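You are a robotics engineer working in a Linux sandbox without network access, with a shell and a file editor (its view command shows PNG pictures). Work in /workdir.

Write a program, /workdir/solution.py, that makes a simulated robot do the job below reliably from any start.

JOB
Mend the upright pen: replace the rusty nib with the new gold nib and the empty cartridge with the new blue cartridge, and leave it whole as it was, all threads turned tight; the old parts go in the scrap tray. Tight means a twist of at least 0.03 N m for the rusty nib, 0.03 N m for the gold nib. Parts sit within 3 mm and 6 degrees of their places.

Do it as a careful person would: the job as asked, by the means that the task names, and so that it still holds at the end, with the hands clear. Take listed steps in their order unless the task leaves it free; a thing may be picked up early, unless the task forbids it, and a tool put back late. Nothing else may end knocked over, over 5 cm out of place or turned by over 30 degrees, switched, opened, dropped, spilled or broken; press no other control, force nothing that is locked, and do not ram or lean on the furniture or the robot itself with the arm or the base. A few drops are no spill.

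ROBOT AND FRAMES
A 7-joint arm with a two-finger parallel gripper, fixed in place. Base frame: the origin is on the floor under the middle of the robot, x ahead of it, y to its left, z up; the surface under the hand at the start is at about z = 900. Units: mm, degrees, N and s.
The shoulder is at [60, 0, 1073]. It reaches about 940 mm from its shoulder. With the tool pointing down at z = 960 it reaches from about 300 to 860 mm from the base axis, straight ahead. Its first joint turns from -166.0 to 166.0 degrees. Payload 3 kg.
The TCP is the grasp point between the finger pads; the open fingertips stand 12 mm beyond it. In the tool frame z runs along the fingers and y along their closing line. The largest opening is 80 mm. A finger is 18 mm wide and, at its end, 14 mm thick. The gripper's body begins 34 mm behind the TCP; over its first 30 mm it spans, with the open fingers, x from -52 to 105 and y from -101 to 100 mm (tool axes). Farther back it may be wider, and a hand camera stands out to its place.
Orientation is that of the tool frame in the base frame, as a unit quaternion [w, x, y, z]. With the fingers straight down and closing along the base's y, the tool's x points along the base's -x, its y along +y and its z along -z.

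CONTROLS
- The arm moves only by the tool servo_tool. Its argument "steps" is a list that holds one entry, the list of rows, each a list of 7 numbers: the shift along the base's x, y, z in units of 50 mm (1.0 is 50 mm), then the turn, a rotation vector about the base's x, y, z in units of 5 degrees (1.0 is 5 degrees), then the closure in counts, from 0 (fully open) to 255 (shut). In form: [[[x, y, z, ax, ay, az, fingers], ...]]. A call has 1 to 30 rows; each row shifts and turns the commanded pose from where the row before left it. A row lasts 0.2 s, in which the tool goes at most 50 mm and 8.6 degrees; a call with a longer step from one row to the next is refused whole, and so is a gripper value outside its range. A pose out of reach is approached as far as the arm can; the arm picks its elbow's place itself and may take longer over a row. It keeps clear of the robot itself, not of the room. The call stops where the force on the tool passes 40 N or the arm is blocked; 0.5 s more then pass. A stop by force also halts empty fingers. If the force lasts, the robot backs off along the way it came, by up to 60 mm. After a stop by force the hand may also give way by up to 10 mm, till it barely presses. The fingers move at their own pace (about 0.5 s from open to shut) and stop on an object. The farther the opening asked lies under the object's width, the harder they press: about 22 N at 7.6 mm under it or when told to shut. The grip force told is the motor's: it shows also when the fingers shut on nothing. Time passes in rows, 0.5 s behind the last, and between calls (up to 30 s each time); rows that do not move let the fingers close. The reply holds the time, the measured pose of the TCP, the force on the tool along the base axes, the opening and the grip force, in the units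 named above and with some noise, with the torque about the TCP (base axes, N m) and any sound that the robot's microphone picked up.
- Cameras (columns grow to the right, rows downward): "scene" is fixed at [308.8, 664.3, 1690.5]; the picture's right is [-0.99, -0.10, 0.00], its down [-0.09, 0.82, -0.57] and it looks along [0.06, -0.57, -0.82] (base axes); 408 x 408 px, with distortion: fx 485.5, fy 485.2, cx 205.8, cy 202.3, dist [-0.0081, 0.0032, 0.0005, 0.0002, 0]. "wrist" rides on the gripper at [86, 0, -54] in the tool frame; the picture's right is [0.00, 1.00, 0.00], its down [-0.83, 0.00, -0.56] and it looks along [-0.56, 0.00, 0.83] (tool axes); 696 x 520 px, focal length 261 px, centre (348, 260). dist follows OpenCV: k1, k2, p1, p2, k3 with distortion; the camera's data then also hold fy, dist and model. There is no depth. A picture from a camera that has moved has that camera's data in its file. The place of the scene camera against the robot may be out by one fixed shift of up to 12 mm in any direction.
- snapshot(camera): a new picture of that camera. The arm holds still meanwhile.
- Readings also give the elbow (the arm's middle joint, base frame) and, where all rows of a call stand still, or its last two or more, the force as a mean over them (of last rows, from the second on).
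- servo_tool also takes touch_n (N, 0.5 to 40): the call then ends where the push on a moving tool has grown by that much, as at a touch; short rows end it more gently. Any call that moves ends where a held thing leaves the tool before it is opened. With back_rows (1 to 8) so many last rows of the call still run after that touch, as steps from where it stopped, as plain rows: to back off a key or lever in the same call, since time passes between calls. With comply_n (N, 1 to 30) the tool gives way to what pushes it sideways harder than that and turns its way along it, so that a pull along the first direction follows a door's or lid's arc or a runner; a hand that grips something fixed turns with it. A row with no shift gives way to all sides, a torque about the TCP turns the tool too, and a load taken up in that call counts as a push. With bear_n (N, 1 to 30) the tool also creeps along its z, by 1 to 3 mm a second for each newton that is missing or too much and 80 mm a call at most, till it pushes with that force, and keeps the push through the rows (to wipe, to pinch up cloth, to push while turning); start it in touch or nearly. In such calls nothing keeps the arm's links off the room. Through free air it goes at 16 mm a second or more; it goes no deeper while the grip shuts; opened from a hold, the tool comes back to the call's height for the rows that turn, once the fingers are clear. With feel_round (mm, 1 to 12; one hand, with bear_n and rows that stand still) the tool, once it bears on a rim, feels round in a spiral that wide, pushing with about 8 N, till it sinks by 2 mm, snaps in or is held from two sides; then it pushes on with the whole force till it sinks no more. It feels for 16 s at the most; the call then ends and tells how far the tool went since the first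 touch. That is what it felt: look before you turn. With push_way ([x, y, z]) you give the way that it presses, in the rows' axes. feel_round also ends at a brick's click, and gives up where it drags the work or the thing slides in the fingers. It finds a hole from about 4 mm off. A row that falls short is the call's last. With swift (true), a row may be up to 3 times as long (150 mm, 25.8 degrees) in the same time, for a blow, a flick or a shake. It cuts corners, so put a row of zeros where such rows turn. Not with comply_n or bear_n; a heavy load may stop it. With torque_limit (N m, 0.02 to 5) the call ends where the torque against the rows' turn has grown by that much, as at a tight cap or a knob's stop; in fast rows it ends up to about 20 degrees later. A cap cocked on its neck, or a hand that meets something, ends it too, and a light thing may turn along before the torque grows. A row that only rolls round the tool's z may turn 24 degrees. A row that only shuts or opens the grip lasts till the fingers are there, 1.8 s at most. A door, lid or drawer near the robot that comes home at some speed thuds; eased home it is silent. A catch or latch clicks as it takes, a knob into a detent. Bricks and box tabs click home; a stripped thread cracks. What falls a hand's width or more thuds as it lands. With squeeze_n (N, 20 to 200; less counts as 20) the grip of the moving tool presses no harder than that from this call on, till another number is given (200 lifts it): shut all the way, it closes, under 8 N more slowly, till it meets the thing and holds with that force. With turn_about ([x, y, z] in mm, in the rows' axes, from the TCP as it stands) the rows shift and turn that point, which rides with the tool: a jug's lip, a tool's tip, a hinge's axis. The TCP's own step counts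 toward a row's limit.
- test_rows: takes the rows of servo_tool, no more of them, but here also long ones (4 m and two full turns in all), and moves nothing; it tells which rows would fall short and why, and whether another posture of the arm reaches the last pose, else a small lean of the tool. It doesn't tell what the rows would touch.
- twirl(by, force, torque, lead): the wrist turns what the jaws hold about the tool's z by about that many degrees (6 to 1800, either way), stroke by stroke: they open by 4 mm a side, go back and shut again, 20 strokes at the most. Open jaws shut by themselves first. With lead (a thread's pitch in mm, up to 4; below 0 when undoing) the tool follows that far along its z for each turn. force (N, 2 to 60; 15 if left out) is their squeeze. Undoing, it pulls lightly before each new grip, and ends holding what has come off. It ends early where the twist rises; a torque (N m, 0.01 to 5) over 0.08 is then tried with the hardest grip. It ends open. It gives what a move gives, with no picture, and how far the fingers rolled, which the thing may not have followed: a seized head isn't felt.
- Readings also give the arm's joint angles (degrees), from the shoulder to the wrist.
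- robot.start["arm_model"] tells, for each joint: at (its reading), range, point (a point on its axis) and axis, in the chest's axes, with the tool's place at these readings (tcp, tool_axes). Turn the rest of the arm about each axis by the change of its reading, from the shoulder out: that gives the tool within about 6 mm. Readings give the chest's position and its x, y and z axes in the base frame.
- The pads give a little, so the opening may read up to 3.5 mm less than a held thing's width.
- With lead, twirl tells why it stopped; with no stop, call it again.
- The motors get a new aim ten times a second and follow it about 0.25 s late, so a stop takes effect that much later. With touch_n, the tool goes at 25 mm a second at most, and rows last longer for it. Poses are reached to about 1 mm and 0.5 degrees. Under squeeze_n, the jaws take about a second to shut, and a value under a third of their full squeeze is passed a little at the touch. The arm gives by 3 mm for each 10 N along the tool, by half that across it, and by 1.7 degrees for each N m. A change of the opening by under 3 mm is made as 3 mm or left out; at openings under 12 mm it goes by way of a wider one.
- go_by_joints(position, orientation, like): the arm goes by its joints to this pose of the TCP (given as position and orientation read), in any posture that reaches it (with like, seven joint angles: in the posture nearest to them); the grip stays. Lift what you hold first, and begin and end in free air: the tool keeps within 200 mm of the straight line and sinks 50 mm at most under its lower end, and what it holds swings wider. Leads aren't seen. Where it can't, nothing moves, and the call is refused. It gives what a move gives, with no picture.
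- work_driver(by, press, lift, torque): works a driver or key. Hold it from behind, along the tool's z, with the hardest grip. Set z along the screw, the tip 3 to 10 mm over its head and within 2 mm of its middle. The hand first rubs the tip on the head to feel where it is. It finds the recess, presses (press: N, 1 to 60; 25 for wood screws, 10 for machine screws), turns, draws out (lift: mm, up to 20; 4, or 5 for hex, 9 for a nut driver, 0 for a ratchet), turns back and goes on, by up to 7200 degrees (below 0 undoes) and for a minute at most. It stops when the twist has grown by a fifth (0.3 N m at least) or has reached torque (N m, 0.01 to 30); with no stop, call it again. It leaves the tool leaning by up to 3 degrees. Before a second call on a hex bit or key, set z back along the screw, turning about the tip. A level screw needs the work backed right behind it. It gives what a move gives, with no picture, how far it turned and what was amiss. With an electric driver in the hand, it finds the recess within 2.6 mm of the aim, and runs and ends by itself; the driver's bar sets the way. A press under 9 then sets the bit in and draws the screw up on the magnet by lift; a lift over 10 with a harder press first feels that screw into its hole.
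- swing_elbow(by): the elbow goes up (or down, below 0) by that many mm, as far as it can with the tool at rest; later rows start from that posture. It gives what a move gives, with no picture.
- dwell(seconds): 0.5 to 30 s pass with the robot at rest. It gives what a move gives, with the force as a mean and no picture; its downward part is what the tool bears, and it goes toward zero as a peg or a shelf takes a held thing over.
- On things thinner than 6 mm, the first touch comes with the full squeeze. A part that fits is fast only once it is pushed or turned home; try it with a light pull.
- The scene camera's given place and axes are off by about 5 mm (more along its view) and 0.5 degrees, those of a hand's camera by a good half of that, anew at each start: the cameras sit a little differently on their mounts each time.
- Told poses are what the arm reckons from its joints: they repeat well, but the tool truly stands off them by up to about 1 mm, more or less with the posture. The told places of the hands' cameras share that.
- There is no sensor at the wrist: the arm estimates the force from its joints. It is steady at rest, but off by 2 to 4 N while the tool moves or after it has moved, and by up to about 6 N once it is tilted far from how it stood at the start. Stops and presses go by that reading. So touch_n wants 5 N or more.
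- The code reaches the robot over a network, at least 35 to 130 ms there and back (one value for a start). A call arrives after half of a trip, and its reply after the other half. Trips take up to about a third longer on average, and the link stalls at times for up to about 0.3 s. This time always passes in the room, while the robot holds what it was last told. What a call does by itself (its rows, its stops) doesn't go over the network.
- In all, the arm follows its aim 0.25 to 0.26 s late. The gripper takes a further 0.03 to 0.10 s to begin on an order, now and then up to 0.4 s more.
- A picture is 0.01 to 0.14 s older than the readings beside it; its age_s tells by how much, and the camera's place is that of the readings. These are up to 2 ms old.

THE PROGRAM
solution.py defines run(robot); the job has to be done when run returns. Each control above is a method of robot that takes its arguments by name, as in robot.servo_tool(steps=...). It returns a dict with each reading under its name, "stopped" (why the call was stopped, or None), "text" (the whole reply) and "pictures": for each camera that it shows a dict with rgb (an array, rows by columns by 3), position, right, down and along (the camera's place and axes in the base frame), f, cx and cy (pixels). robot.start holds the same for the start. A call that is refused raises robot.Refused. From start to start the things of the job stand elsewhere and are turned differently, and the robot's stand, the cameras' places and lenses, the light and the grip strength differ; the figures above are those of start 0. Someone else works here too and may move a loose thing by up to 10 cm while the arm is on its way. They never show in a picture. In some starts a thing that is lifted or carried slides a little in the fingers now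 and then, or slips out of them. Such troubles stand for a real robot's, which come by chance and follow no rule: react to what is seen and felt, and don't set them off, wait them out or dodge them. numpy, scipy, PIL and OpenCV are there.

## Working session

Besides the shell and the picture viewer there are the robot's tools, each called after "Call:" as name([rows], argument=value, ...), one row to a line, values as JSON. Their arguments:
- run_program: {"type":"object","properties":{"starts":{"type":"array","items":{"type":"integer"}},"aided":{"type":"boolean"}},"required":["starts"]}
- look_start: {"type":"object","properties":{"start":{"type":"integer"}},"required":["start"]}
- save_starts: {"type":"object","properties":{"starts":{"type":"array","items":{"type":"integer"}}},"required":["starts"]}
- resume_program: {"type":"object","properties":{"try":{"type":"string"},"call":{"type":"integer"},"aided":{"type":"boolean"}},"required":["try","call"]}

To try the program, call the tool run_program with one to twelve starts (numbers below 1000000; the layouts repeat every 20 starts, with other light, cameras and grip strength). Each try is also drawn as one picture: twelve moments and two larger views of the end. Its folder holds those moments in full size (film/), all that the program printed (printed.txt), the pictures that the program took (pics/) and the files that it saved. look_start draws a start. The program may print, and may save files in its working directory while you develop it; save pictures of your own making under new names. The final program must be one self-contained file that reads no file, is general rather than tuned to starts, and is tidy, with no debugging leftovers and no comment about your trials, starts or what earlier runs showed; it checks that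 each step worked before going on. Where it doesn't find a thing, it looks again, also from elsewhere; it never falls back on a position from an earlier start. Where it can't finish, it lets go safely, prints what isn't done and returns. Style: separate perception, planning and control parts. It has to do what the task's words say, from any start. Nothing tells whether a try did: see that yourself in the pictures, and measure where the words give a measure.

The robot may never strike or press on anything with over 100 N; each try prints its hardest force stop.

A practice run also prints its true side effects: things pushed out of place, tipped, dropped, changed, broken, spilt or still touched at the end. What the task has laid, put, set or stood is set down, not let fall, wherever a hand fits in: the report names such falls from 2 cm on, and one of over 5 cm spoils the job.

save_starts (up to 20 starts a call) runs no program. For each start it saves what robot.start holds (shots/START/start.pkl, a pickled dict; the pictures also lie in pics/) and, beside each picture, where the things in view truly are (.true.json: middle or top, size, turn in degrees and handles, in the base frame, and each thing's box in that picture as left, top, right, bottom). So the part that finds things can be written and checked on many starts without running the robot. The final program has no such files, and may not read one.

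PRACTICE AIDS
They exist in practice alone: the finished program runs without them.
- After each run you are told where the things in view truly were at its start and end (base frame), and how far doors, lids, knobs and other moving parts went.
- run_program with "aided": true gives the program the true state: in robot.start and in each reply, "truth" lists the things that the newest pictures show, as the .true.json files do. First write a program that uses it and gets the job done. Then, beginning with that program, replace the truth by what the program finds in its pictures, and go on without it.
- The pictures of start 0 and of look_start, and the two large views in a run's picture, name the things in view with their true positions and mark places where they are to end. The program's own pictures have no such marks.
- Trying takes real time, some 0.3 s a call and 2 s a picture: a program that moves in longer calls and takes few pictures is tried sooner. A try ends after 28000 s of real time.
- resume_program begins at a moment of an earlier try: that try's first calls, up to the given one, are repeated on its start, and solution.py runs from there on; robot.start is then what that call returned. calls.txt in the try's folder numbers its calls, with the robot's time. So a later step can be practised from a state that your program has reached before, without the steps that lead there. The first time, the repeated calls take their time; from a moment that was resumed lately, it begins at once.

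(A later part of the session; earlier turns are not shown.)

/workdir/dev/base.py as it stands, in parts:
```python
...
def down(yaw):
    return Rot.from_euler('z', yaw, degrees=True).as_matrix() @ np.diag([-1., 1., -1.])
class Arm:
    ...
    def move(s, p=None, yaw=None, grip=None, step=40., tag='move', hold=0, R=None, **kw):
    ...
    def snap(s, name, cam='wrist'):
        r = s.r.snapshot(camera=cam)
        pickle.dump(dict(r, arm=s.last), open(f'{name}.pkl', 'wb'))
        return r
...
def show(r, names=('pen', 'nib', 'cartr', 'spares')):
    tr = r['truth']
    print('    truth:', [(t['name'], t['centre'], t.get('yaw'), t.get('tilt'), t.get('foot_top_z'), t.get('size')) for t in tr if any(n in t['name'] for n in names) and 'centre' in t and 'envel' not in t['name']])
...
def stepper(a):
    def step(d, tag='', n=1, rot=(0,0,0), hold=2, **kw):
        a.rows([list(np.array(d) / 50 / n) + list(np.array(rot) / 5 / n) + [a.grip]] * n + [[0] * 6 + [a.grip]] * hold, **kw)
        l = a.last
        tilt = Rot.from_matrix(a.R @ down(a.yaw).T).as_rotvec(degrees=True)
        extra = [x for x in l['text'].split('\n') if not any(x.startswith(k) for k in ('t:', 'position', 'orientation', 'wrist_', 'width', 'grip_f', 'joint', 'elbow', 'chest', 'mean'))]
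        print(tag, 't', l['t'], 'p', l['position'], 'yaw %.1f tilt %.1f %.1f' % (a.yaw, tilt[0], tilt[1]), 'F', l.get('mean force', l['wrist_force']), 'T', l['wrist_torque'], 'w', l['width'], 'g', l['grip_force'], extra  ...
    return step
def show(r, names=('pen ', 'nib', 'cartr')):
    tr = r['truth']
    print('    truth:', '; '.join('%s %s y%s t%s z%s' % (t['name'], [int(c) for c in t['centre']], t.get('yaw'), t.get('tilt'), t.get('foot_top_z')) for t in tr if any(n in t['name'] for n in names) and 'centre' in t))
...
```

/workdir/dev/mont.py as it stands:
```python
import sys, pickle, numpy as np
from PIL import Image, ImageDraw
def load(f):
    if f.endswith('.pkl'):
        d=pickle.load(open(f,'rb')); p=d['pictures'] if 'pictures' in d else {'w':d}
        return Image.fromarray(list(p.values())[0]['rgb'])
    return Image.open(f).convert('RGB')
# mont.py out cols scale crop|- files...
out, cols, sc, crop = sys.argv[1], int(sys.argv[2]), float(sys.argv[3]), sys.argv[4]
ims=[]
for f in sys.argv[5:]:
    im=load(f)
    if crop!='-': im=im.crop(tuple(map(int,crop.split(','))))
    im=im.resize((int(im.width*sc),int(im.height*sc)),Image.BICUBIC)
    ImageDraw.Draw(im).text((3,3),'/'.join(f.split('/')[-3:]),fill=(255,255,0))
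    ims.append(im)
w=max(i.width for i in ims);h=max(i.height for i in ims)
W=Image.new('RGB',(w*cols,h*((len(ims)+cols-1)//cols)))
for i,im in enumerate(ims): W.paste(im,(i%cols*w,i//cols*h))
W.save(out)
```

```bash
cd /workdir; R=runs/011_start0; grep -v ^move $R/printed.txt
```

```text
lean t 60.3 p [426.2, 262.7, 1008.6] yaw -69.7 tilt -2.1 5.0 F [-6.98, -0.77, 1.74] T [-0.05, -0.3, 0.11] w 11.6 g 22.2 
turn t 62.9 p [426.0, 262.6, 1009.0] yaw 50.2 tilt -2.6 5.1 F [-6.71, -2.62, 1.83] T [-0.02, -0.16, 0.03] w 11.6 g 22.3 
    truth: rusty nib [425, 262, 1008] y28.0 t4 z[975.0, 1041.0]; pen barrel [421, 261, 943] y-93.0 t4 z[906.0, 981.0]
turn t 65.7 p [426.2, 262.5, 1009.1] yaw 170.0 tilt -2.0 4.8 F [-7.19, -0.8, 3.92] T [-0.2, -0.16, 0.04] w 11.6 g 21.6 
    truth: rusty nib [425, 262, 1008] y147.0 t4 z[975.0, 1041.0]; pen barrel [421, 261, 943] y-93.0 t4 z[906.0, 981.0]
unlean t 67.4 p [420.0, 260.0, 1009.1] yaw 169.9 tilt -0.0 -0.5 F [1.18, 0.24, 3.27] T [0.12, 0.11, 0.03] w 11.6 g 21.8 
lift t 68.8 p [420.2, 259.9, 1012.4] yaw 169.9 tilt -0.1 -0.6 F [1.04, 0.56, 0.0] T [-0.01, -0.01, -0.05] w 11.6 g 22.4 
    truth: rusty nib [419, 260, 1011] y147.0 t0 z[979.0, 1044.0]; pen barrel [420, 260, 946] y-93.0 t0 z[909.0, 983.0]
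lower t 70.3 p [420.2, 259.8, 1009.3] yaw 169.9 tilt -0.1 -0.6 F [1.02, 0.5, 1.21] T [-0.07, -0.03, 0.0] w 11.6 g 22.0 
back t 75.3 p [420.4, 260.3, 1008.7] yaw -70.0 tilt 0.3 0.2 F [0.43, -0.2, 1.18] T [-0.03, -0.02, 0.04] w 32.7 g 0.0 
    truth: rusty nib [420, 260, 1008] y147.0 t0 z[976.0, 1041.0]; pen barrel [420, 260, 943] y-93.0 t0 z[906.0, 980.0]
lean t 78.6 p [426.3, 262.9, 1008.7] yaw -69.8 tilt -1.4 5.3 F [-5.86, -1.15, 1.67] T [-0.11, -0.2, 0.03] w 12.2 g 22.2 
turn t 81.2 p [426.8, 262.4, 1008.9] yaw 50.0 tilt -1.5 5.4 F [-3.58, -2.24, 1.12] T [-0.01, -0.12, 0.0] w 11.9 g 21.6 
    truth: rusty nib [426, 262, 1009] y-102.0 t4 z[976.0, 1042.0]; pen barrel [421, 261, 943] y-97.0 t4 z[906.0, 981.0]
turn t 84.0 p [426.4, 262.1, 1009.3] yaw 170.3 tilt -1.5 5.4 F [-5.07, -0.98, 2.99] T [-0.03, -0.05, 0.05] w 11.9 g 21.8 
    truth: rusty nib [426, 262, 1009] y16.0 t4 z[976.0, 1042.0]; pen barrel [422, 261, 943] y-100.0 t4 z[906.0, 981.0]
unlean t 85.7 p [420.6, 259.8, 1009.2] yaw 170.2 tilt 0.5 0.4 F [-0.8, 0.45, 2.81] T [0.0, -0.07, 0.07] w 11.9 g 22.3 
lift t 87.1 p [420.2, 259.7, 1012.6] yaw 170.2 tilt 0.4 0.4 F [-0.57, 0.06, -0.92] T [-0.06, -0.12, -0.04] w 11.9 g 22.2 
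    truth: rusty nib [420, 260, 1012] y16.0 t0 z[980.0, 1045.0]; pen barrel [420, 260, 946] y-100.0 t0 z[909.0, 984.0]
lower t 88.6 p [420.5, 259.8, 1009.1] yaw 170.4 tilt 0.5 0.4 F [-0.15, 0.74, 0.79] T [-0.13, -0.11, 0.08] w 11.9 g 22.1 
back t 93.6 p [420.0, 259.8, 1008.6] yaw -69.9 tilt -0.4 0.3 F [0.8, -0.06, 1.55] T [-0.02, 0.07, 0.08] w 32.7 g 0.0 
    truth: rusty nib [420, 260, 1009] y16.0 t0 z[976.0, 1041.0]; pen barrel [420, 260, 943] y-100.0 t0 z[906.0, 980.0]
lean t 97.0 p [427.1, 262.1, 1008.5] yaw -69.8 tilt -2.1 5.4 F [-3.76, -1.78, 1.82] T [-0.08, -0.18, 0.02] w 12.2 g 22.2 
turn t 99.5 p [427.5, 263.0, 1008.8] yaw 50.0 tilt -2.3 5.4 F [-3.41, 0.02, 0.19] T [-0.24, 0.0, 0.19] w 12.2 g 21.8 
    truth: rusty nib [427, 262, 1009] y134.0 t5 z[976.0, 1043.0]; pen barrel [422, 261, 943] y-105.0 t5 z[906.0, 981.0]
turn t 102.3 p [427.3, 263.4, 1009.1] yaw 170.1 tilt -1.9 5.5 F [-1.39, -0.6, 2.92] T [-0.05, -0.07, 0.06] w 12.2 g 21.4 
    truth: rusty nib [427, 263, 1010] y-107.0 t5 z[977.0, 1043.0]; pen barrel [422, 261, 943] y-107.0 t5 z[906.0, 981.0]
unlean t 104.0 p [419.7, 260.2, 1009.1] yaw 170.0 tilt -0.2 0.5 F [2.42, 0.15, 0.8] T [0.08, 0.14, 0.02] w 12.2 g 22.2 
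lift t 105.4 p [419.8, 260.1, 1012.4] yaw 170.0 tilt -0.2 0.5 F [1.53, 0.0, -0.5] T [-0.05, 0.08, -0.05] w 12.2 g 21.5 
    truth: rusty nib [420, 260, 1013] y-107.0 t0 z[980.0, 1045.0]; pen barrel [420, 260, 946] y-107.0 t0 z[909.0, 983.0]
lower t 106.9 p [419.9, 260.0, 1008.9] yaw 170.0 tilt -0.2 0.5 F [1.2, -0.34, 0.73] T [-0.02, 0.02, 0.23] w 12.2 g 22.3 
back t 111.9 p [420.3, 260.3, 1008.5] yaw -70.0 tilt -0.4 -0.1 F [-0.29, 0.45, 0.5] T [-0.05, -0.11, 0.04] w 33.3 g 0.0 
    truth: rusty nib [420, 260, 1010] y-107.0 t0 z[977.0, 1042.0]; pen barrel [420, 260, 943] y-107.0 t0 z[906.0, 980.0]
lean t 115.2 p [427.4, 262.7, 1008.7] yaw -69.9 tilt -2.1 5.0 F [-3.25, 0.23, 0.3] T [-0.05, -0.19, 0.13] w 12.2 g 22.3 
turn t 117.8 p [427.3, 262.8, 1009.1] yaw 50.1 tilt -1.9 5.1 F [-4.57, 0.35, 3.26] T [-0.14, -0.25, 0.02] w 12.2 g 21.5 
    truth: rusty nib [427, 263, 1010] y14.0 t5 z[977.0, 1043.0]; pen barrel [422, 261, 943] y-108.0 t5 z[906.0, 981.0]
turn t 120.5 p [428.2, 263.1, 1009.4] yaw 170.6 tilt -2.0 5.1 F [-0.66, -0.65, 4.08] T [0.0, -0.19, 0.06] w 12.2 g 21.9 
    truth: rusty nib [427, 263, 1010] y135.0 t5 z[977.0, 1043.0]; pen barrel [422, 261, 943] y-107.0 t5 z[906.0, 981.0]
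unlean t 122.3 p [419.6, 260.1, 1009.5] yaw 170.1 tilt -0.4 -0.3 F [1.13, -0.12, 3.87] T [0.09, -0.01, 0.02] w 12.2 g 22.1 
lift t 123.7 p [419.9, 260.2, 1012.6] yaw 170.0 tilt -0.4 -0.2 F [0.86, 0.39, 0.52] T [-0.05, -0.05, -0.13] w 12.2 g 22.1 
    truth: rusty nib [419, 260, 1013] y135.0 t1 z[981.0, 1046.0]; pen barrel [419, 260, 946] y-107.0 t1 z[909.0, 983.0]
lower t 125.2 p [419.7, 260.1, 1009.4] yaw 170.0 tilt -0.4 -0.2 F [0.43, 0.07, 2.45] T [-0.02, -0.13, 0.02] w 12.2 g 22.1 
back t 130.2 p [419.8, 260.5, 1008.7] yaw -70.0 tilt 0.1 -0.2 F [0.47, 0.74, -0.28] T [-0.06, -0.09, -0.01] w 33.0 g 0.1 
    truth: rusty nib [420, 260, 1010] y74.0 t0 z[978.0, 1043.0]; pen barrel [420, 260, 943] y-117.0 t0 z[906.0, 980.0]
lean t 133.5 p [428.2, 262.8, 1008.7] yaw -70.0 tilt -1.6 4.9 F [0.41, 0.7, -0.22] T [-0.11, -0.1, 0.11] w 11.9 g 22.2 
turn t 136.2 p [427.7, 262.3, 1009.4] yaw 50.3 tilt -1.7 4.7 F [-2.55, -3.11, 4.69] T [-0.1, -0.12, 0.07] w 11.9 g 22.2 
    truth: rusty nib [428, 263, 1011] y-165.0 t5 z[978.0, 1044.0]; pen barrel [422, 261, 943] y-115.0 t5 z[906.0, 981.0]
turn t 138.9 p [428.2, 262.5, 1009.5] yaw 170.2 tilt -1.4 4.6 F [-0.02, -0.78, 3.55] T [0.03, -0.15, -0.01] w 11.9 g 21.8 
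    truth: rusty nib [427, 262, 1011] y-45.0 t5 z[978.0, 1044.0]; pen barrel [422, 261, 943] y-114.0 t4 z[906.0, 981.0]
unlean t 140.6 p [420.5, 260.3, 1009.6] yaw 170.0 tilt 0.3 -0.1 F [-0.08, -0.51, 1.98] T [0.1, 0.0, 0.0] w 11.9 g 22.3 
lift t 142.0 p [420.4, 260.0, 1012.9] yaw 169.8 tilt 0.5 -0.0 F [-0.2, 0.19, -1.34] T [0.05, -0.03, 0.02] w 11.9 g 22.4 
    truth: rusty nib [419, 260, 1014] y-45.0 t0 z[982.0, 1047.0]; empty cartridge [419, 260, 962] y-113.0 t0 z[926.0, 998.0]; pen barrel [420, 260, 943] y-113.0 t0 z[906.0, 980.0]
lower t 143.5 p [420.3, 260.2, 1009.2] yaw 169.8 tilt 0.5 -0.0 F [-0.11, 0.55, 0.91] T [-0.05, -0.1, 0.18] w 11.9 g 22.1 
back t 148.6 p [419.5, 260.3, 1008.3] yaw -70.0 tilt -0.1 0.6 F [0.22, 0.49, 0.38] T [-0.13, -0.11, 0.01] w 33.0 g 0.0 
    truth: rusty nib [420, 260, 1010] y-156.0 t0 z[978.0, 1043.0]; pen barrel [420, 260, 943] y-116.0 t0 z[906.0, 980.0]
lean t 151.9 p [428.3, 262.5, 1008.6] yaw -70.0 tilt -1.9 5.5 F [-1.27, 1.43, 0.75] T [-0.16, -0.32, 0.14] w 12.2 g 22.1 
turn t 154.5 p [428.1, 262.8, 1009.1] yaw 50.1 tilt -1.9 5.3 F [-0.02, 0.4, 4.49] T [-0.27, -0.05, 0.08] w 12.2 g 22.5 
    truth: rusty nib [428, 263, 1011] y-35.0 t6 z[977.0, 1044.0]; pen barrel [422, 261, 943] y-103.0 t5 z[905.0, 981.0]
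turn t 157.2 p [428.0, 263.1, 1009.1] yaw 170.2 tilt -1.8 5.6 F [0.9, -0.48, 3.56] T [-0.01, -0.1, 0.06] w 12.2 g 21.6 
    truth: rusty nib [427, 263, 1011] y85.0 t7 z[977.0, 1044.0]; pen barrel [422, 261, 943] y-103.0 t4 z[905.0, 981.0]
unlean t 158.9 p [420.3, 259.9, 1009.3] yaw 170.2 tilt 0.3 0.3 F [0.85, -0.08, 4.41] T [0.01, -0.04, 0.07] w 12.2 g 22.1 
lift t 160.3 p [420.2, 260.2, 1012.2] yaw 169.8 tilt 0.3 0.3 F [0.38, -0.5, -0.02] T [-0.08, -0.06, -0.01] w 12.2 g 22.4 
    truth: rusty nib [419, 260, 1014] y85.0 t1 z[981.0, 1047.0]; empty cartridge [419, 260, 962] y-103.0 t0 z[926.0, 998.0]; pen barrel [420, 260, 943] y-103.0 t0 z[906.0, 980.0]
lower t 161.8 p [420.2, 260.0, 1009.2] yaw 169.8 tilt 0.3 0.3 F [0.47, -0.33, 2.09] T [0.01, -0.21, 0.15] w 12.2 g 22.3 
back t 166.8 p [420.3, 259.9, 1008.3] yaw -70.0 tilt -0.5 -0.2 F [-0.23, -0.2, 1.14] T [0.09, -0.08, 0.01] w 33.3 g 0.1 
    truth: rusty nib [420, 260, 1010] y-33.0 t0 z[978.0, 1043.0]; pen barrel [420, 260, 943] y-112.0 t0 z[906.0, 980.0]
```

```bash
cd /workdir; tail -2 runs/011_start0/calls.txt; cat dev/base.py > solution.py; cat >> solution.py <<'EOF'

def run(robot):
    a = Arm(robot); a.grip = 150; step = stepper(a)
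    a.move([420, 260, 1012], 0, hold=2)
    a.move(grip=255, hold=3)
    step([0, 0, 40], 'lift', n=8); show(a.snap('a0'))
    step([0, 0, 20], 'lift', n=2)
    # lay into the tray: lean about the closing line, camera side up
    R = Rot.from_euler('y', 30, degrees=True).as_matrix() @ down(0)
    a.move([440, 90, 1072], 0)
    a.move([440, 90, 960], R=R, step=20, hold=2); show(a.snap('a1'))
    for i in range(8):
        step([0, 0, -5], 'down', n=2); show(a.snap('a2%d' % i))
    a.move(grip=170, hold=3); show(a.snap('a3'))
    a.move(a.p + [0, 0, 150], 0, step=20); show(a.snap('a4'))
    a.move([420, 260, 1075], 0, hold=2)
    a.move([420, 260, 1020], 0, hold=2); show(a.snap('c0'))
    a.move([420, 260, 994], 0, hold=2, step=10); show(a.snap('c1'))
    a.move(grip=255, hold=3)
    step([0, 0, 8], 'lift', n=4); show(a.snap('c2'))
EOF
```

```text
118 166.8 s servo_tool
119 166.9 s snapshot
```

Call:
resume_program(try="011_start0", call=119, aided=true)

```text
start 0: the program ran to its end; ended at 204 s after 36 calls; force stops 1, the hardest at 58 N; side effects: pen barrel tipped; pen barrel was pushed out of place; picture: runs/012_start0/film.png
truly, at the start (base frame, mm): blue cartridge middle [434.0, 422.0, 941.0], turned -104.0 degrees; gold nib middle [445.0, 466.0, 957.0], turned -104.0 degrees; pen cap middle [419.0, 260.0, 1017.0], turned -90.0 degrees; scrap tray top [420.0, 110.0, 904.0], turned -90.0 degrees; hot foil press lever middle [793.0, 23.0, 1222.0], turned to -0.0 degrees (shut 0.0, open 65.0); blank jotter middle [600.0, -35.0, 903.0], turned -91.0 degrees; hot foil press ram middle [805.0, 130.0, 1086.0], slid to -0.0 (shut 0.0, open 36.0); scrap tray middle [420.0, 110.0, 909.0], turned -90.0 degrees; hot foil press die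 middle [805.0, 130.0, 969.0], slid to -0.0 (shut 0.0, open 18.0); padded envelope middle [575.0, -195.0, 903.0], turned -88.0 degrees; padded envelope middle [675.0, -195.0, 903.0], turned -87.0 degrees; hot foil press table middle [798.0, 130.0, 921.0], slid to 0.0 (shut 0.0, open 130.0); pen barrel middle [420.0, 260.0, 943.0], turned -90.0 degrees; wax melter power switch middle [833.0, -197.0, 976.0], turned to -45.0 degrees (shut -45.0, open 45.0); blank jotter middle [600.0, 345.0, 903.0], turned -94.0 degrees; hot foil press power switch middle [820.0, 320.0, 986.0], turned to -45.0 degrees (shut -45.0, open 45.0)
truly, at the end (base frame, mm): blue cartridge middle [434.0, 422.0, 941.0], turned -104.0 degrees; gold nib middle [445.0, 466.0, 957.0], turned -104.0 degrees; pen cap middle [482.0, 342.0, 908.0], turned 167.0 degrees; rusty nib middle [459.0, 93.0, 925.0], turned -70.0 degrees; scrap tray top [402.0, 109.0, 904.0], turned -92.0 degrees; scrap tray middle [402.0, 109.0, 909.0], turned -92.0 degrees; spares block middle [434.0, 422.0, 915.0], turned -104.0 degrees; pen barrel middle [392.0, 90.0, 916.0], turned -90.0 degrees; blank jotter middle [600.0, 345.0, 903.0], turned -94.0 degrees; maker bench drawer one middle [447.0, 235.0, 750.0], slid to 0.0 (shut 0.0, open 331.0); blank jotter middle [600.0, 450.0, 903.0], turned -87.0 degrees; blank jotter middle [600.0, -35.0, 903.0], turned -91.0 degrees; maker bench drawer two middle [447.0, 235.0, 604.0], slid to 0.0 (shut 0.0, open 331.0); hot foil press die middle [805.0, 130.0, 969.0], slid to -0.0 (shut 0.0, open 18.0); hot foil press table middle [798.0, 130.0, 921.0], slid to 0.0 (shut 0.0, open 130.0)
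truly, parts that move: hot foil press lever turns from 0 (shut) to 65 (open) degrees: -0 at the start, -0 to -0 on the way, -0 at the end; hot foil press ram slides from 0 (shut) to 36 (open) mm: -0 at the start, -0 to -0 on the way, -0 at the end; hot foil press die slides from 0 (shut) to 18 (open) mm: -0 at the start, -0 to -0 on the way, -0 at the end; hot foil press table slides from 0 (shut) to 130 (open) mm: 0 at the start, 0 to 0 on the way, 0 at the end; wax melter power switch turns from -45 (shut) to 45 (open) degrees: -45 at the start, -45 to -45 on the way, -45 at the end; hot foil press power switch turns from -45 (shut) to 45 (open) degrees: -45 at the start, -45 to -45 on the way, -45 at the end; maker bench drawer one slides from 0 (shut) to 331 (open) mm: 0 at the start, 0 to 0 on the way, 0 at the end; maker bench drawer two slides from 0 (shut) to 331 (open) mm: 0 at the start, 0 to 0 on the way, 0 at the end
 90, 979] y-32.0 t47 z[951.0, 1007.0]; pen barrel [397, 90, 933] y-101.0 t47 z[901.0, 965.0]
down t 188.0 p [448.9, 89.7, 970.3] yaw -0.2 tilt 0.0 22.8 F [0.78, 0.85, 4.97] T [-0.19, -0.06, 0.27] w 11.9 g 21.8 ['stops so far: 1, the hardest at 58 N']
    truth: rusty nib [447, 90, 973] y-34.0 t51 z[947.0, 1000.0]; pen barrel [394, 90, 931] y-100.0 t52 z[901.0, 962.0]
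down t 189.6 p [448.2, 90.2, 965.0] yaw -0.2 tilt 0.0 22.8 F [0.58, 1.36, 4.46] T [-0.27, -0.13, 0.3] w 11.9 g 21.7 ['stops so far: 1, the hardest at 58 N']
    truth: rusty nib [446, 90, 968] y-37.0 t55 z[943.0, 994.0]; pen barrel [391, 90, 930] y-99.0 t55 z[901.0, 958.0]
down t 191.1 p [448.6, 89.5, 960.3] yaw -0.2 tilt 0.0 22.8 F [0.41, 0.91, 3.59] T [-0.2, -0.1, 0.33] w 11.9 g 21.6 ['stops so far: 1, the hardest at 58 N']
    truth: rusty nib [446, 89, 964] y-39.0 t58 z[939.0, 988.0]; pen barrel [389, 89, 928] y-98.0 t58 z[901.0, 955.0]
move t 192.8 p [448.2, 89.7, 959.2] yaw -0.2 q [-0.198, 0.002, 0.98, 0.0] F [-0.8, 0.5, 1.2] T [-0.11, -0.24, 0.24] w 26.7 g 0.0 stop None
    truth: rusty nib [459, 93, 925] y-70.0 t82 z[912.0, 938.0]; pen barrel [392, 90, 916] y-90.0 t82 z[901.0, 930.0]
move t 195.1 p [447.8, 89.4, 1110.2] yaw 0.0 q [0.002, 0.0, 1.0, 0.002] F [-0.4, -0.4, -0.6] T [0.07, -0.19, -0.02] w 26.7 g 0.0 stop None
    truth: rusty nib [459, 93, 925] y-70.0 t82 z[912.0, 938.0]; pen barrel [392, 90, 916] y-90.0 t82 z[901.0, 930.0]
move t 197.2 p [420.1, 260.5, 1075.1] yaw -0.1 q [0.0, 0.001, 1.0, -0.001] F [-0.8, 0.1, 0.3] T [-0.03, -0.26, 0.12] w 26.7 g 0.1 stop None
move t 198.6 p [420.0, 260.0, 1020.2] yaw 0.3 q [0.0, -0.003, 1.0, -0.002] F [-0.5, 0.7, 1.0] T [-0.09, -0.18, 0.16] w 26.7 g 0.0 stop None
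    truth: rusty nib [459, 93, 925] y-70.0 t82 z[912.0, 938.0]; pen barrel [392, 90, 916] y-90.0 t82 z[901.0, 930.0]
move t 200.3 p [419.7, 260.0, 994.0] yaw -0.1 q [-0.001, 0.001, 1.0, 0.002] F [-0.8, 1.5, 1.0] T [-0.1, -0.11, 0.16] w 26.7 g 0.1 stop None
    truth: rusty nib [459, 93, 925] y-70.0 t82 z[912.0, 938.0]; pen barrel [392, 90, 916] y-90.0 t82 z[901.0, 930.0]
move t 202.1 p [419.7, 260.0, 994.1] yaw -0.1 q [-0.001, 0.001, 1.0, 0.002] F [-0.8, 1.4, 1.0] T [-0.1, -0.08, 0.17] w 0.0 g 17.0 stop None
lift t 203.8 p [420.1, 260.0, 1001.6] yaw -0.1 tilt 0.2 0.1 F [-0.71, 0.54, 0.26] T [-0.08, -0.15, -0.11] w 0.0 g 17.3 ['stops so far: 1, the hardest at 58 N']
    truth: rusty nib [459, 93, 925] y-70.0 t82 z[912.0, 938.0]; pen barrel [392, 90, 916] y-90.0 t82 z[901.0, 930.0]
```

```bash
cd /workdir; R=$(ls -d runs/* | tail -1); echo $R; cat $R/printed.txt | head -30; python3 dev/mont.py /tmp/a.png 4 2.2 240,80,460,470 $R/a0.pkl $R/a1.pkl $R/a27.pkl $R/a3.pkl $R/a4.pkl $R/c0.pkl $R/c1.pkl $R/c2.pkl
```

```text
runs/012_start0
move t 169.8 p [420.0, 260.2, 1012.0] yaw -0.0 q [0.0, 0.0, 1.0, 0.002] F [0.0, -0.2, -0.5] T [0.04, 0.01, 0.01] w 33.3 g 0.1 stop None
move t 171.4 p [420.0, 260.3, 1011.9] yaw -0.1 q [0.0, 0.001, 1.0, -0.003] F [-0.2, 0.0, 0.1] T [-0.02, -0.05, -0.05] w 11.9 g 22.4 stop None
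lift t 174.0 p [419.7, 260.1, 1052.5] yaw -0.0 tilt -0.3 0.0 F [0.18, -1.39, -0.42] T [0.09, 0.0, -0.02] w 11.9 g 21.9 
    truth: rusty nib [419, 260, 1051] y-33.0 t0 z[1018.0, 1083.0]; pen barrel [419, 260, 983] y-112.0 t0 z[946.0, 1020.0]
lift t 175.6 p [419.8, 260.4, 1072.1] yaw -0.0 tilt -0.3 0.0 F [-0.18, -1.26, -0.78] T [0.08, -0.09, -0.13] w 11.9 g 21.5 
move t 177.2 p [439.9, 89.5, 1072.1] yaw -0.0 q [0.0, 0.0, 1.0, 0.001] F [-0.8, 0.0, 1.3] T [-0.06, -0.15, 0.04] w 11.9 g 22.3 stop None
move t 178.9 p [449.2, 89.6, 998.9] yaw -0.2 q [-0.196, 0.002, 0.981, 0.0] F [-0.3, 1.6, 1.7] T [-0.21, -0.18, 0.31] w 11.9 g 22.1 stop stopped in row 6: the force on the tool passed its limit at 58 N (the readings are from after the stop); the commanded pose is now the measured one
    truth: rusty nib [449, 89, 1001] y-29.0 t25 z[968.0, 1034.0]; pen barrel [420, 89, 940] y-107.0 t25 z[902.0, 978.0]
down t 180.4 p [449.9, 89.9, 998.0] yaw -0.2 tilt -0.1 22.8 F [1.39, 1.43, 10.53] T [-0.17, 0.1, 0.29] w 11.9 g 22.0 ['stops so far: 1, the hardest at 58 N']
    truth: rusty nib [450, 90, 1000] y-28.0 t26 z[967.0, 1033.0]; pen barrel [420, 90, 939] y-107.0 t26 z[902.0, 977.0]
down t 181.9 p [451.4, 89.9, 996.1] yaw -0.2 tilt -0.1 23.0 F [4.34, 1.22, 19.88] T [-0.2, 0.35, 0.21] w 11.9 g 22.0 ['stops so far: 1, the hardest at 58 N']
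    truth: rusty nib [451, 90, 998] y-28.0 t28 z[966.0, 1031.0]; pen barrel [419, 90, 939] y-106.0 t28 z[902.0, 976.0]
down t 183.5 p [453.2, 89.7, 994.0] yaw -0.3 tilt 0.1 23.0 F [7.37, 1.52, 26.64] T [-0.19, 0.25, 0.19] w 11.9 g 22.2 ['stops so far: 1, the hardest at 58 N']
    truth: rusty nib [452, 89, 997] y-28.0 t30 z[964.0, 1029.0]; pen barrel [418, 89, 938] y-105.0 t30 z[902.0, 975.0]
down t 185.0 p [449.1, 90.1, 980.7] yaw -0.1 tilt -0.1 22.8 F [1.21, -0.69, 5.68] T [-0.16, -0.07, 0.18] w 11.9 g 22.2 ['stops so far: 1, the hardest at 58 N']
    truth: rusty nib [447, 90, 984] y-30.0 t43 z[954.0, 1013.0]; pen barrel [401, 90, 935] y-101.0 t44 z[901.0, 968.0]
down t 186.5 p [448.7, 90.2, 975.6] yaw -0.2 tilt 0.0 22.8 F [0.79, 0.24, 4.14] T [-0.17, -0.03, 0.34] w 11.9 g 21.3 ['stops so far: 1, the hardest at 58 N']
    truth: rusty nib [447, 90, 979] y-32.0 t47 z[951.0, 1007.0]; pen barrel [397, 90, 933] y-101.0 t47 z[901.0, 965.0]
down t 188.0 p [448.9, 89.7, 970.3] yaw -0.2 tilt 0.0 22.8 F [0.78, 0.85, 4.97] T [-0.19, -0.06, 0.27] w 11.9 g 21.8 ['stops so far: 1, the hardest at 58 N']
    truth: rusty nib [447, 90, 973] y-34.0 t51 z[947.0, 1000.0]; pen barrel [394, 90, 931] y-100.0 t52 z[901.0, 962.0]
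down t 189.6 p [448.2, 90.2, 965.0] yaw -0.2 tilt 0.0 22.8 F [0.58, 1.36, 4.46] T [-0.27, -0.13, 0.3] w 11.9 g 21.7 ['stops so far: 1, the hardest at 58 N']
    truth: rusty nib [446, 90, 968] y-37.0 t55 z[943.0, 994.0]; pen barrel [391, 90, 930] y-99.0 t55 z[901.0, 958.0]
down t 191.1 p [448.6, 89.5, 960.3] yaw -0.2 tilt 0.0 22.8 F [0.41, 0.91, 3.59] T [-0.2, -0.1, 0.33] w 11.9 g 21.6 ['stops so far: 1, the hardest at 58 N']
    truth: rusty nib [446, 89, 964] y-39.0 t58 z[939.0, 988.0]; pen barrel [389, 89, 928] y-98.0 t58 z[901.0, 955.0]
move t 192.8 p [448.2, 89.7, 959.2] yaw -0.2 q [-0.198, 0.002, 0.98, 0.0] F [-0.8, 0.5, 1.2] T [-0.11, -0.24, 0.24] w 26.7 g 0.0 stop None
    truth: rusty nib [459, 93, 925] y-70.0 t82 z[912.0, 938.0]; pen barrel [392, 90, 916] y-90.0 t82 z[901.0, 930.0]
move t 195.1 p [447.8, 89.4, 1110.2] yaw 0.0 q [0.002, 0.0, 1.0, 0.002] F [-0.4, -0.4, -0.6] T [0.07, -0.19, -0.02] w 26.7 g 0.0 stop None
    truth: rusty nib [459, 93, 925] y-70.0 t82 z[912.0, 938.0]; pen barrel [392, 90, 916] y-90.0 t82 z[901.0, 930.0]
move t 197.2 p [420.1, 260.5, 1075.1] yaw -0.1 q [0.0, 0.001, 1.0, -0.001] F [-0.8, 0.1, 0.3] T [-0.03, -0.26, 0.12] w 26.7 g 0.1 stop None
move t 198.6 p [420.0, 260.0, 1020.2] yaw 0.3 q [0.0, -0.003, 1.0, -0.002] F [-0.5, 0.7, 1.0] T [-0.09, -0.18, 0.16] w 26.7 g 0.0 stop None
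```

View /tmp/a.png

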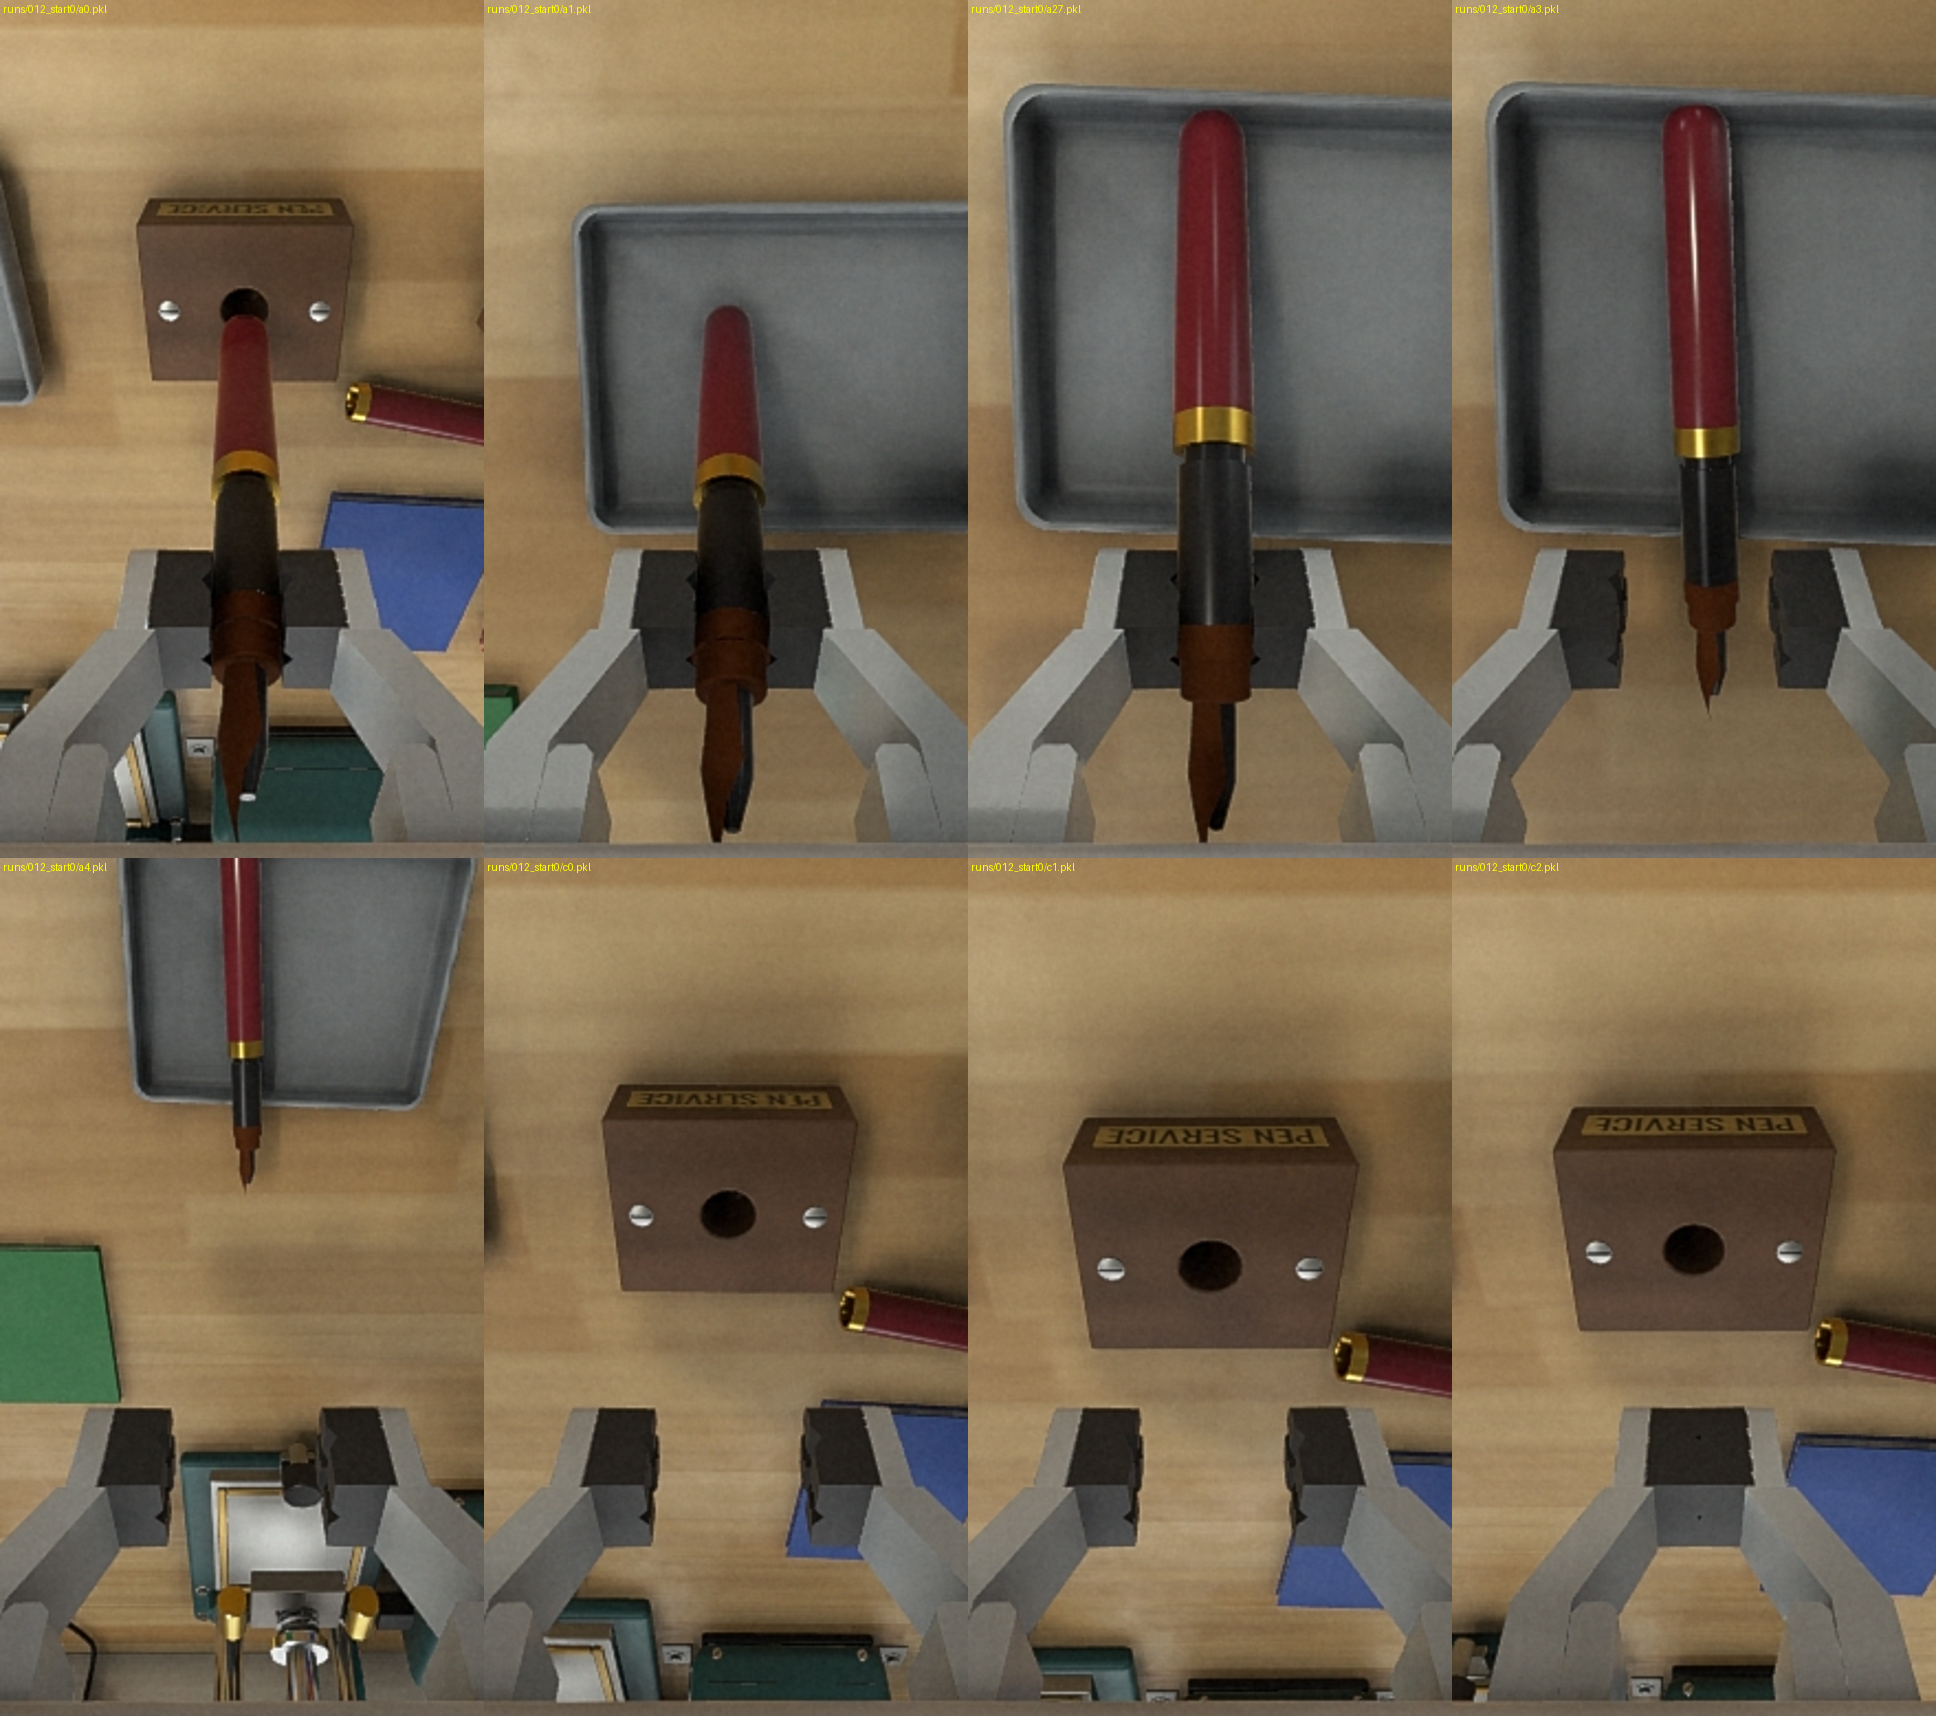

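```bash
cd /workdir; grep -n " 160\.\| 158\." runs/011_start0/calls.txt; cat dev/base.py > solution.py; cat >> solution.py <<'EOF'

def run(robot):
    a = Arm(robot); a.grip = 255; step = stepper(a)
    step([0, 0, 30], 'lift', n=8); show(a.snap('a0'))
    step([0, 0, 30], 'lift', n=2)
    a.move([440, 90, 1072], 85); a.move([440, 90, 1072], 0)
    R = Rot.from_euler('y', 45, degrees=True).as_matrix() @ down(0)
    a.move([440, 85, 1000], R=R, step=20, hold=2)
    a.move([435, 85, 945], R=R, step=10, hold=2, touch_n=8); show(a.snap('a1'))
    for i in range(3):
        step([0, 0, -4], 'down', n=2, touch_n=8); show(a.snap('a2%d' % i))
    a.move(grip=170, hold=3); show(a.snap('a3'))
    a.move(a.p + [0, 0, 150], 0, step=20); show(a.snap('a4'))
    a.move([420, 260, 1075], 0, hold=2)
    a.move([420, 260, 1020], 0, hold=2); show(a.snap('c0'))
    a.move([420, 260, 994], 0, hold=2, step=10); show(a.snap('c1'))
    a.move(grip=255, hold=3)
    step([0, 0, 8], 'lift', n=4); show(a.snap('c2'))
EOF
```

```text
113:113 158.9 s servo_tool
114:114 160.3 s servo_tool
115:115 160.4 s snapshot
```

Call:
resume_program(try="011_start0", call=114, aided=true)

```text
start 0: the program ran to its end; ended at 193 s after 26 calls; force stops 0; side effects: pen ink old is still touched; picture: runs/013_start0/film.png
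truly, at the start (base frame, mm): blue cartridge middle [434.0, 422.0, 941.0], turned -104.0 degrees; gold nib middle [445.0, 466.0, 957.0], turned -104.0 degrees; pen cap middle [419.0, 260.0, 1017.0], turned -90.0 degrees; scrap tray top [420.0, 110.0, 904.0], turned -90.0 degrees; hot foil press lever middle [793.0, 23.0, 1222.0], turned to -0.0 degrees (shut 0.0, open 65.0); blank jotter middle [600.0, -35.0, 903.0], turned -91.0 degrees; hot foil press ram middle [805.0, 130.0, 1086.0], slid to -0.0 (shut 0.0, open 36.0); scrap tray middle [420.0, 110.0, 909.0], turned -90.0 degrees; hot foil press die middle [805.0, 130.0, 969.0], slid to -0.0 (shut 0.0, open 18.0); padded envelope middle [575.0, -195.0, 903.0], turned -88.0 degrees; padded envelope middle [675.0, -195.0, 903.0], turned -87.0 degrees; hot foil press table middle [798.0, 130.0, 921.0], slid to 0.0 (shut 0.0, open 130.0); pen barrel middle [420.0, 260.0, 943.0], turned -90.0 degrees; wax melter power switch middle [833.0, -197.0, 976.0], turned to -45.0 degrees (shut -45.0, open 45.0); blank jotter middle [600.0, 345.0, 903.0], turned -94.0 degrees; hot foil press power switch middle [820.0, 320.0, 986.0], turned to -45.0 degrees (shut -45.0, open 45.0)
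truly, at the end (base frame, mm): blue cartridge middle [434.0, 422.0, 941.0], turned -104.0 degrees; gold nib middle [445.0, 466.0, 957.0], turned -104.0 degrees; pen cap middle [482.0, 342.0, 908.0], turned 167.0 degrees; rusty nib middle [433.0, 81.0, 910.0], turned 63.0 degrees; empty cartridge middle [419.0, 260.0, 970.0], turned -103.0 degrees; scrap tray top [420.0, 110.0, 904.0], turned -90.0 degrees; pen barrel middle [420.0, 260.0, 948.0], turned -103.0 degrees; scrap tray middle [420.0, 110.0, 909.0], turned -90.0 degrees; spares block middle [434.0, 422.0, 915.0], turned -104.0 degrees; blank jotter middle [600.0, 345.0, 903.0], turned -94.0 degrees; maker bench drawer one middle [447.0, 235.0, 750.0], slid to 0.0 (shut 0.0, open 331.0); blank jotter middle [600.0, 450.0, 903.0], turned -87.0 degrees; blank jotter middle [600.0, -35.0, 903.0], turned -91.0 degrees; maker bench drawer two middle [447.0, 235.0, 604.0], slid to 0.0 (shut 0.0, open 331.0); hot foil press die middle [805.0, 130.0, 969.0], slid to -0.0 (shut 0.0, open 18.0); hot foil press table middle [798.0, 130.0, 921.0], slid to 0.0 (shut 0.0, open 130.0)
truly, parts that move: hot foil press lever turns from 0 (shut) to 65 (open) degrees: -0 at the start, -0 to -0 on the way, -0 at the end; hot foil press ram slides from 0 (shut) to 36 (open) mm: -0 at the start, -0 to -0 on the way, -0 at the end; hot foil press die slides from 0 (shut) to 18 (open) mm: -0 at the start, -0 to -0 on the way, -0 at the end; hot foil press table slides from 0 (shut) to 130 (open) mm: 0 at the start, 0 to 0 on the way, 0 at the end; wax melter power switch turns from -45 (shut) to 45 (open) degrees: -45 at the start, -45 to -45 on the way, -45 at the end; hot foil press power switch turns from -45 (shut) to 45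 (open) degrees: -45 at the start, -45 to -45 on the way, -45 at the end; maker bench drawer one slides from 0 (shut) to 331 (open) mm: 0 at the start, 0 to 0 on the way, 0 at the end; maker bench drawer two slides from 0 (shut) to 331 (open) mm: 0 at the start, 0 to 0 on the way, 0 at the end
 980.0]
down t 177.0 p [435.2, 85.1, 941.3] yaw -0.2 tilt -0.1 45.1 F [0.25, 0.06, 0.46] T [-0.11, -0.13, 0.37] w 12.2 g 22.4 
    truth: rusty nib [436, 85, 942] y-87.0 t44 z[914.0, 970.0]; pen barrel [420, 260, 943] y-103.0 t0 z[906.0, 980.0]
down t 178.5 p [435.3, 84.9, 937.5] yaw -0.2 tilt -0.1 45.0 F [0.32, -0.07, 0.61] T [-0.14, -0.15, 0.35] w 12.2 g 22.0 
    truth: rusty nib [436, 85, 939] y-87.0 t44 z[910.0, 967.0]; pen barrel [420, 260, 943] y-103.0 t0 z[906.0, 980.0]
down t 180.1 p [435.2, 84.7, 933.5] yaw -0.2 tilt -0.1 45.1 F [-0.22, 0.45, 0.45] T [-0.13, -0.19, 0.37] w 12.2 g 22.2 
    truth: rusty nib [436, 84, 935] y-87.0 t44 z[907.0, 963.0]; pen barrel [420, 260, 943] y-103.0 t0 z[906.0, 980.0]
move t 181.8 p [435.3, 84.7, 933.6] yaw -0.1 q [-0.383, 0.001, 0.924, -0.001] F [-0.3, 0.5, 0.6] T [-0.13, -0.19, 0.37] w 26.1 g 0.0 stop None
    truth: rusty nib [433, 81, 910] y63.0 t90 z[901.0, 919.0]; pen barrel [420, 260, 943] y-103.0 t0 z[906.0, 980.0]
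move t 184.1 p [434.6, 84.9, 1083.3] yaw -0.0 q [0.0, 0.0, 1.0, 0.001] F [0.8, 0.1, 0.2] T [-0.05, 0.01, 0.02] w 26.1 g 0.1 stop None
    truth: rusty nib [433, 81, 910] y63.0 t90 z[901.0, 919.0]; empty cartridge [419, 260, 962] y-103.0 t0 z[926.0, 998.0]; pen barrel [420, 260, 943] y-103.0 t0 z[906.0, 980.0]
move t 186.2 p [420.5, 260.2, 1074.3] yaw -0.0 q [-0.002, 0.0, 1.0, 0.001] F [0.0, 0.6, -0.5] T [-0.17, -0.11, 0.18] w 26.1 g 0.0 stop None
move t 187.6 p [420.0, 259.6, 1020.1] yaw -0.0 q [0.003, 0.0, 1.0, -0.003] F [0.2, 0.2, 1.6] T [0.02, -0.09, 0.25] w 26.1 g 0.1 stop None
    truth: rusty nib [433, 81, 910] y63.0 t90 z[901.0, 919.0]; empty cartridge [419, 260, 962] y-103.0 t0 z[926.0, 998.0]; pen barrel [420, 260, 943] y-103.0 t0 z[906.0, 980.0]
move t 189.3 p [420.5, 259.7, 993.7] yaw -0.0 q [-0.003, 0.0, 1.0, 0.001] F [-0.8, 1.1, 1.1] T [-0.19, -0.21, 0.19] w 26.1 g 0.1 stop None
    truth: rusty nib [433, 81, 910] y63.0 t90 z[901.0, 919.0]; empty cartridge [419, 260, 962] y-103.0 t0 z[926.0, 998.0]; pen barrel [420, 260, 943] y-103.0 t0 z[906.0, 980.0]
move t 191.1 p [420.5, 259.7, 993.7] yaw -0.0 q [-0.003, 0.0, 1.0, 0.001] F [-0.8, 1.2, 1.2] T [-0.18, -0.23, 0.16] w 6.3 g 21.5 stop None
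lift t 192.8 p [420.2, 260.3, 1001.7] yaw -0.0 tilt 0.1 0.3 F [-0.57, 0.32, 0.29] T [-0.16, -0.13, -0.09] w 6.3 g 22.2 
    truth: rusty nib [433, 81, 910] y63.0 t90 z[901.0, 919.0]; empty cartridge [419, 260, 970] y-103.0 t0 z[934.0, 1006.0]; pen barrel [420, 260, 948] y-103.0 t0 z[911.0, 986.0]
```

```bash
cd /workdir; R=$(ls -d runs/* | tail -1); echo $R; cat $R/printed.txt | head -12; python3 dev/mont.py /tmp/a.png 4 2.2 240,80,460,470 $R/a0.pkl $R/a1.pkl $R/a22.pkl $R/a3.pkl $R/a4.pkl $R/c0.pkl $R/c1.pkl $R/c2.pkl
```

```text
runs/013_start0
lift t 162.9 p [420.1, 260.0, 1042.8] yaw 169.8 tilt 0.3 0.3 F [0.03, -0.22, -1.42] T [-0.09, -0.15, -0.02] w 12.2 g 22.3 
    truth: rusty nib [419, 260, 1044] y85.0 t1 z[1012.0, 1077.0]; empty cartridge [419, 260, 962] y-103.0 t0 z[926.0, 998.0]; pen barrel [420, 260, 943] y-103.0 t0 z[906.0, 980.0]
lift t 164.4 p [419.9, 260.2, 1073.3] yaw 169.8 tilt 0.3 0.3 F [-0.81, 0.09, -0.03] T [0.04, -0.12, -0.11] w 12.2 g 22.4 
move t 167.3 p [439.5, 90.0, 1072.1] yaw 85.5 q [-0.004, -0.679, 0.734, 0.0] F [-0.4, -0.3, 0.3] T [0.09, -0.02, 0.05] w 12.2 g 21.9 stop None
move t 170.1 p [440.2, 89.2, 1071.7] yaw -0.2 q [0.003, 0.002, 1.0, -0.002] F [0.3, 0.3, 0.9] T [0.03, 0.03, 0.01] w 12.2 g 21.8 stop None
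move t 172.3 p [439.9, 85.4, 999.8] yaw -0.2 q [-0.383, 0.002, 0.924, -0.001] F [1.2, 1.3, 0.3] T [-0.19, -0.02, 0.24] w 12.2 g 21.6 stop None
move t 175.5 p [435.2, 84.7, 945.3] yaw -0.2 q [-0.383, 0.002, 0.924, -0.001] F [-0.2, 0.0, 0.2] T [-0.2, -0.15, 0.26] w 12.2 g 21.8 stop None
    truth: rusty nib [436, 84, 946] y-87.0 t44 z[918.0, 974.0]; pen barrel [420, 260, 943] y-103.0 t0 z[906.0, 980.0]
down t 177.0 p [435.2, 85.1, 941.3] yaw -0.2 tilt -0.1 45.1 F [0.25, 0.06, 0.46] T [-0.11, -0.13, 0.37] w 12.2 g 22.4 
    truth: rusty nib [436, 85, 942] y-87.0 t44 z[914.0, 970.0]; pen barrel [420, 260, 943] y-103.0 t0 z[906.0, 980.0]
down t 178.5 p [435.3, 84.9, 937.5] yaw -0.2 tilt -0.1 45.0 F [0.32, -0.07, 0.61] T [-0.14, -0.15, 0.35] w 12.2 g 22.0 
    truth: rusty nib [436, 85, 939] y-87.0 t44 z[910.0, 967.0]; pen barrel [420, 260, 943] y-103.0 t0 z[906.0, 980.0]
```

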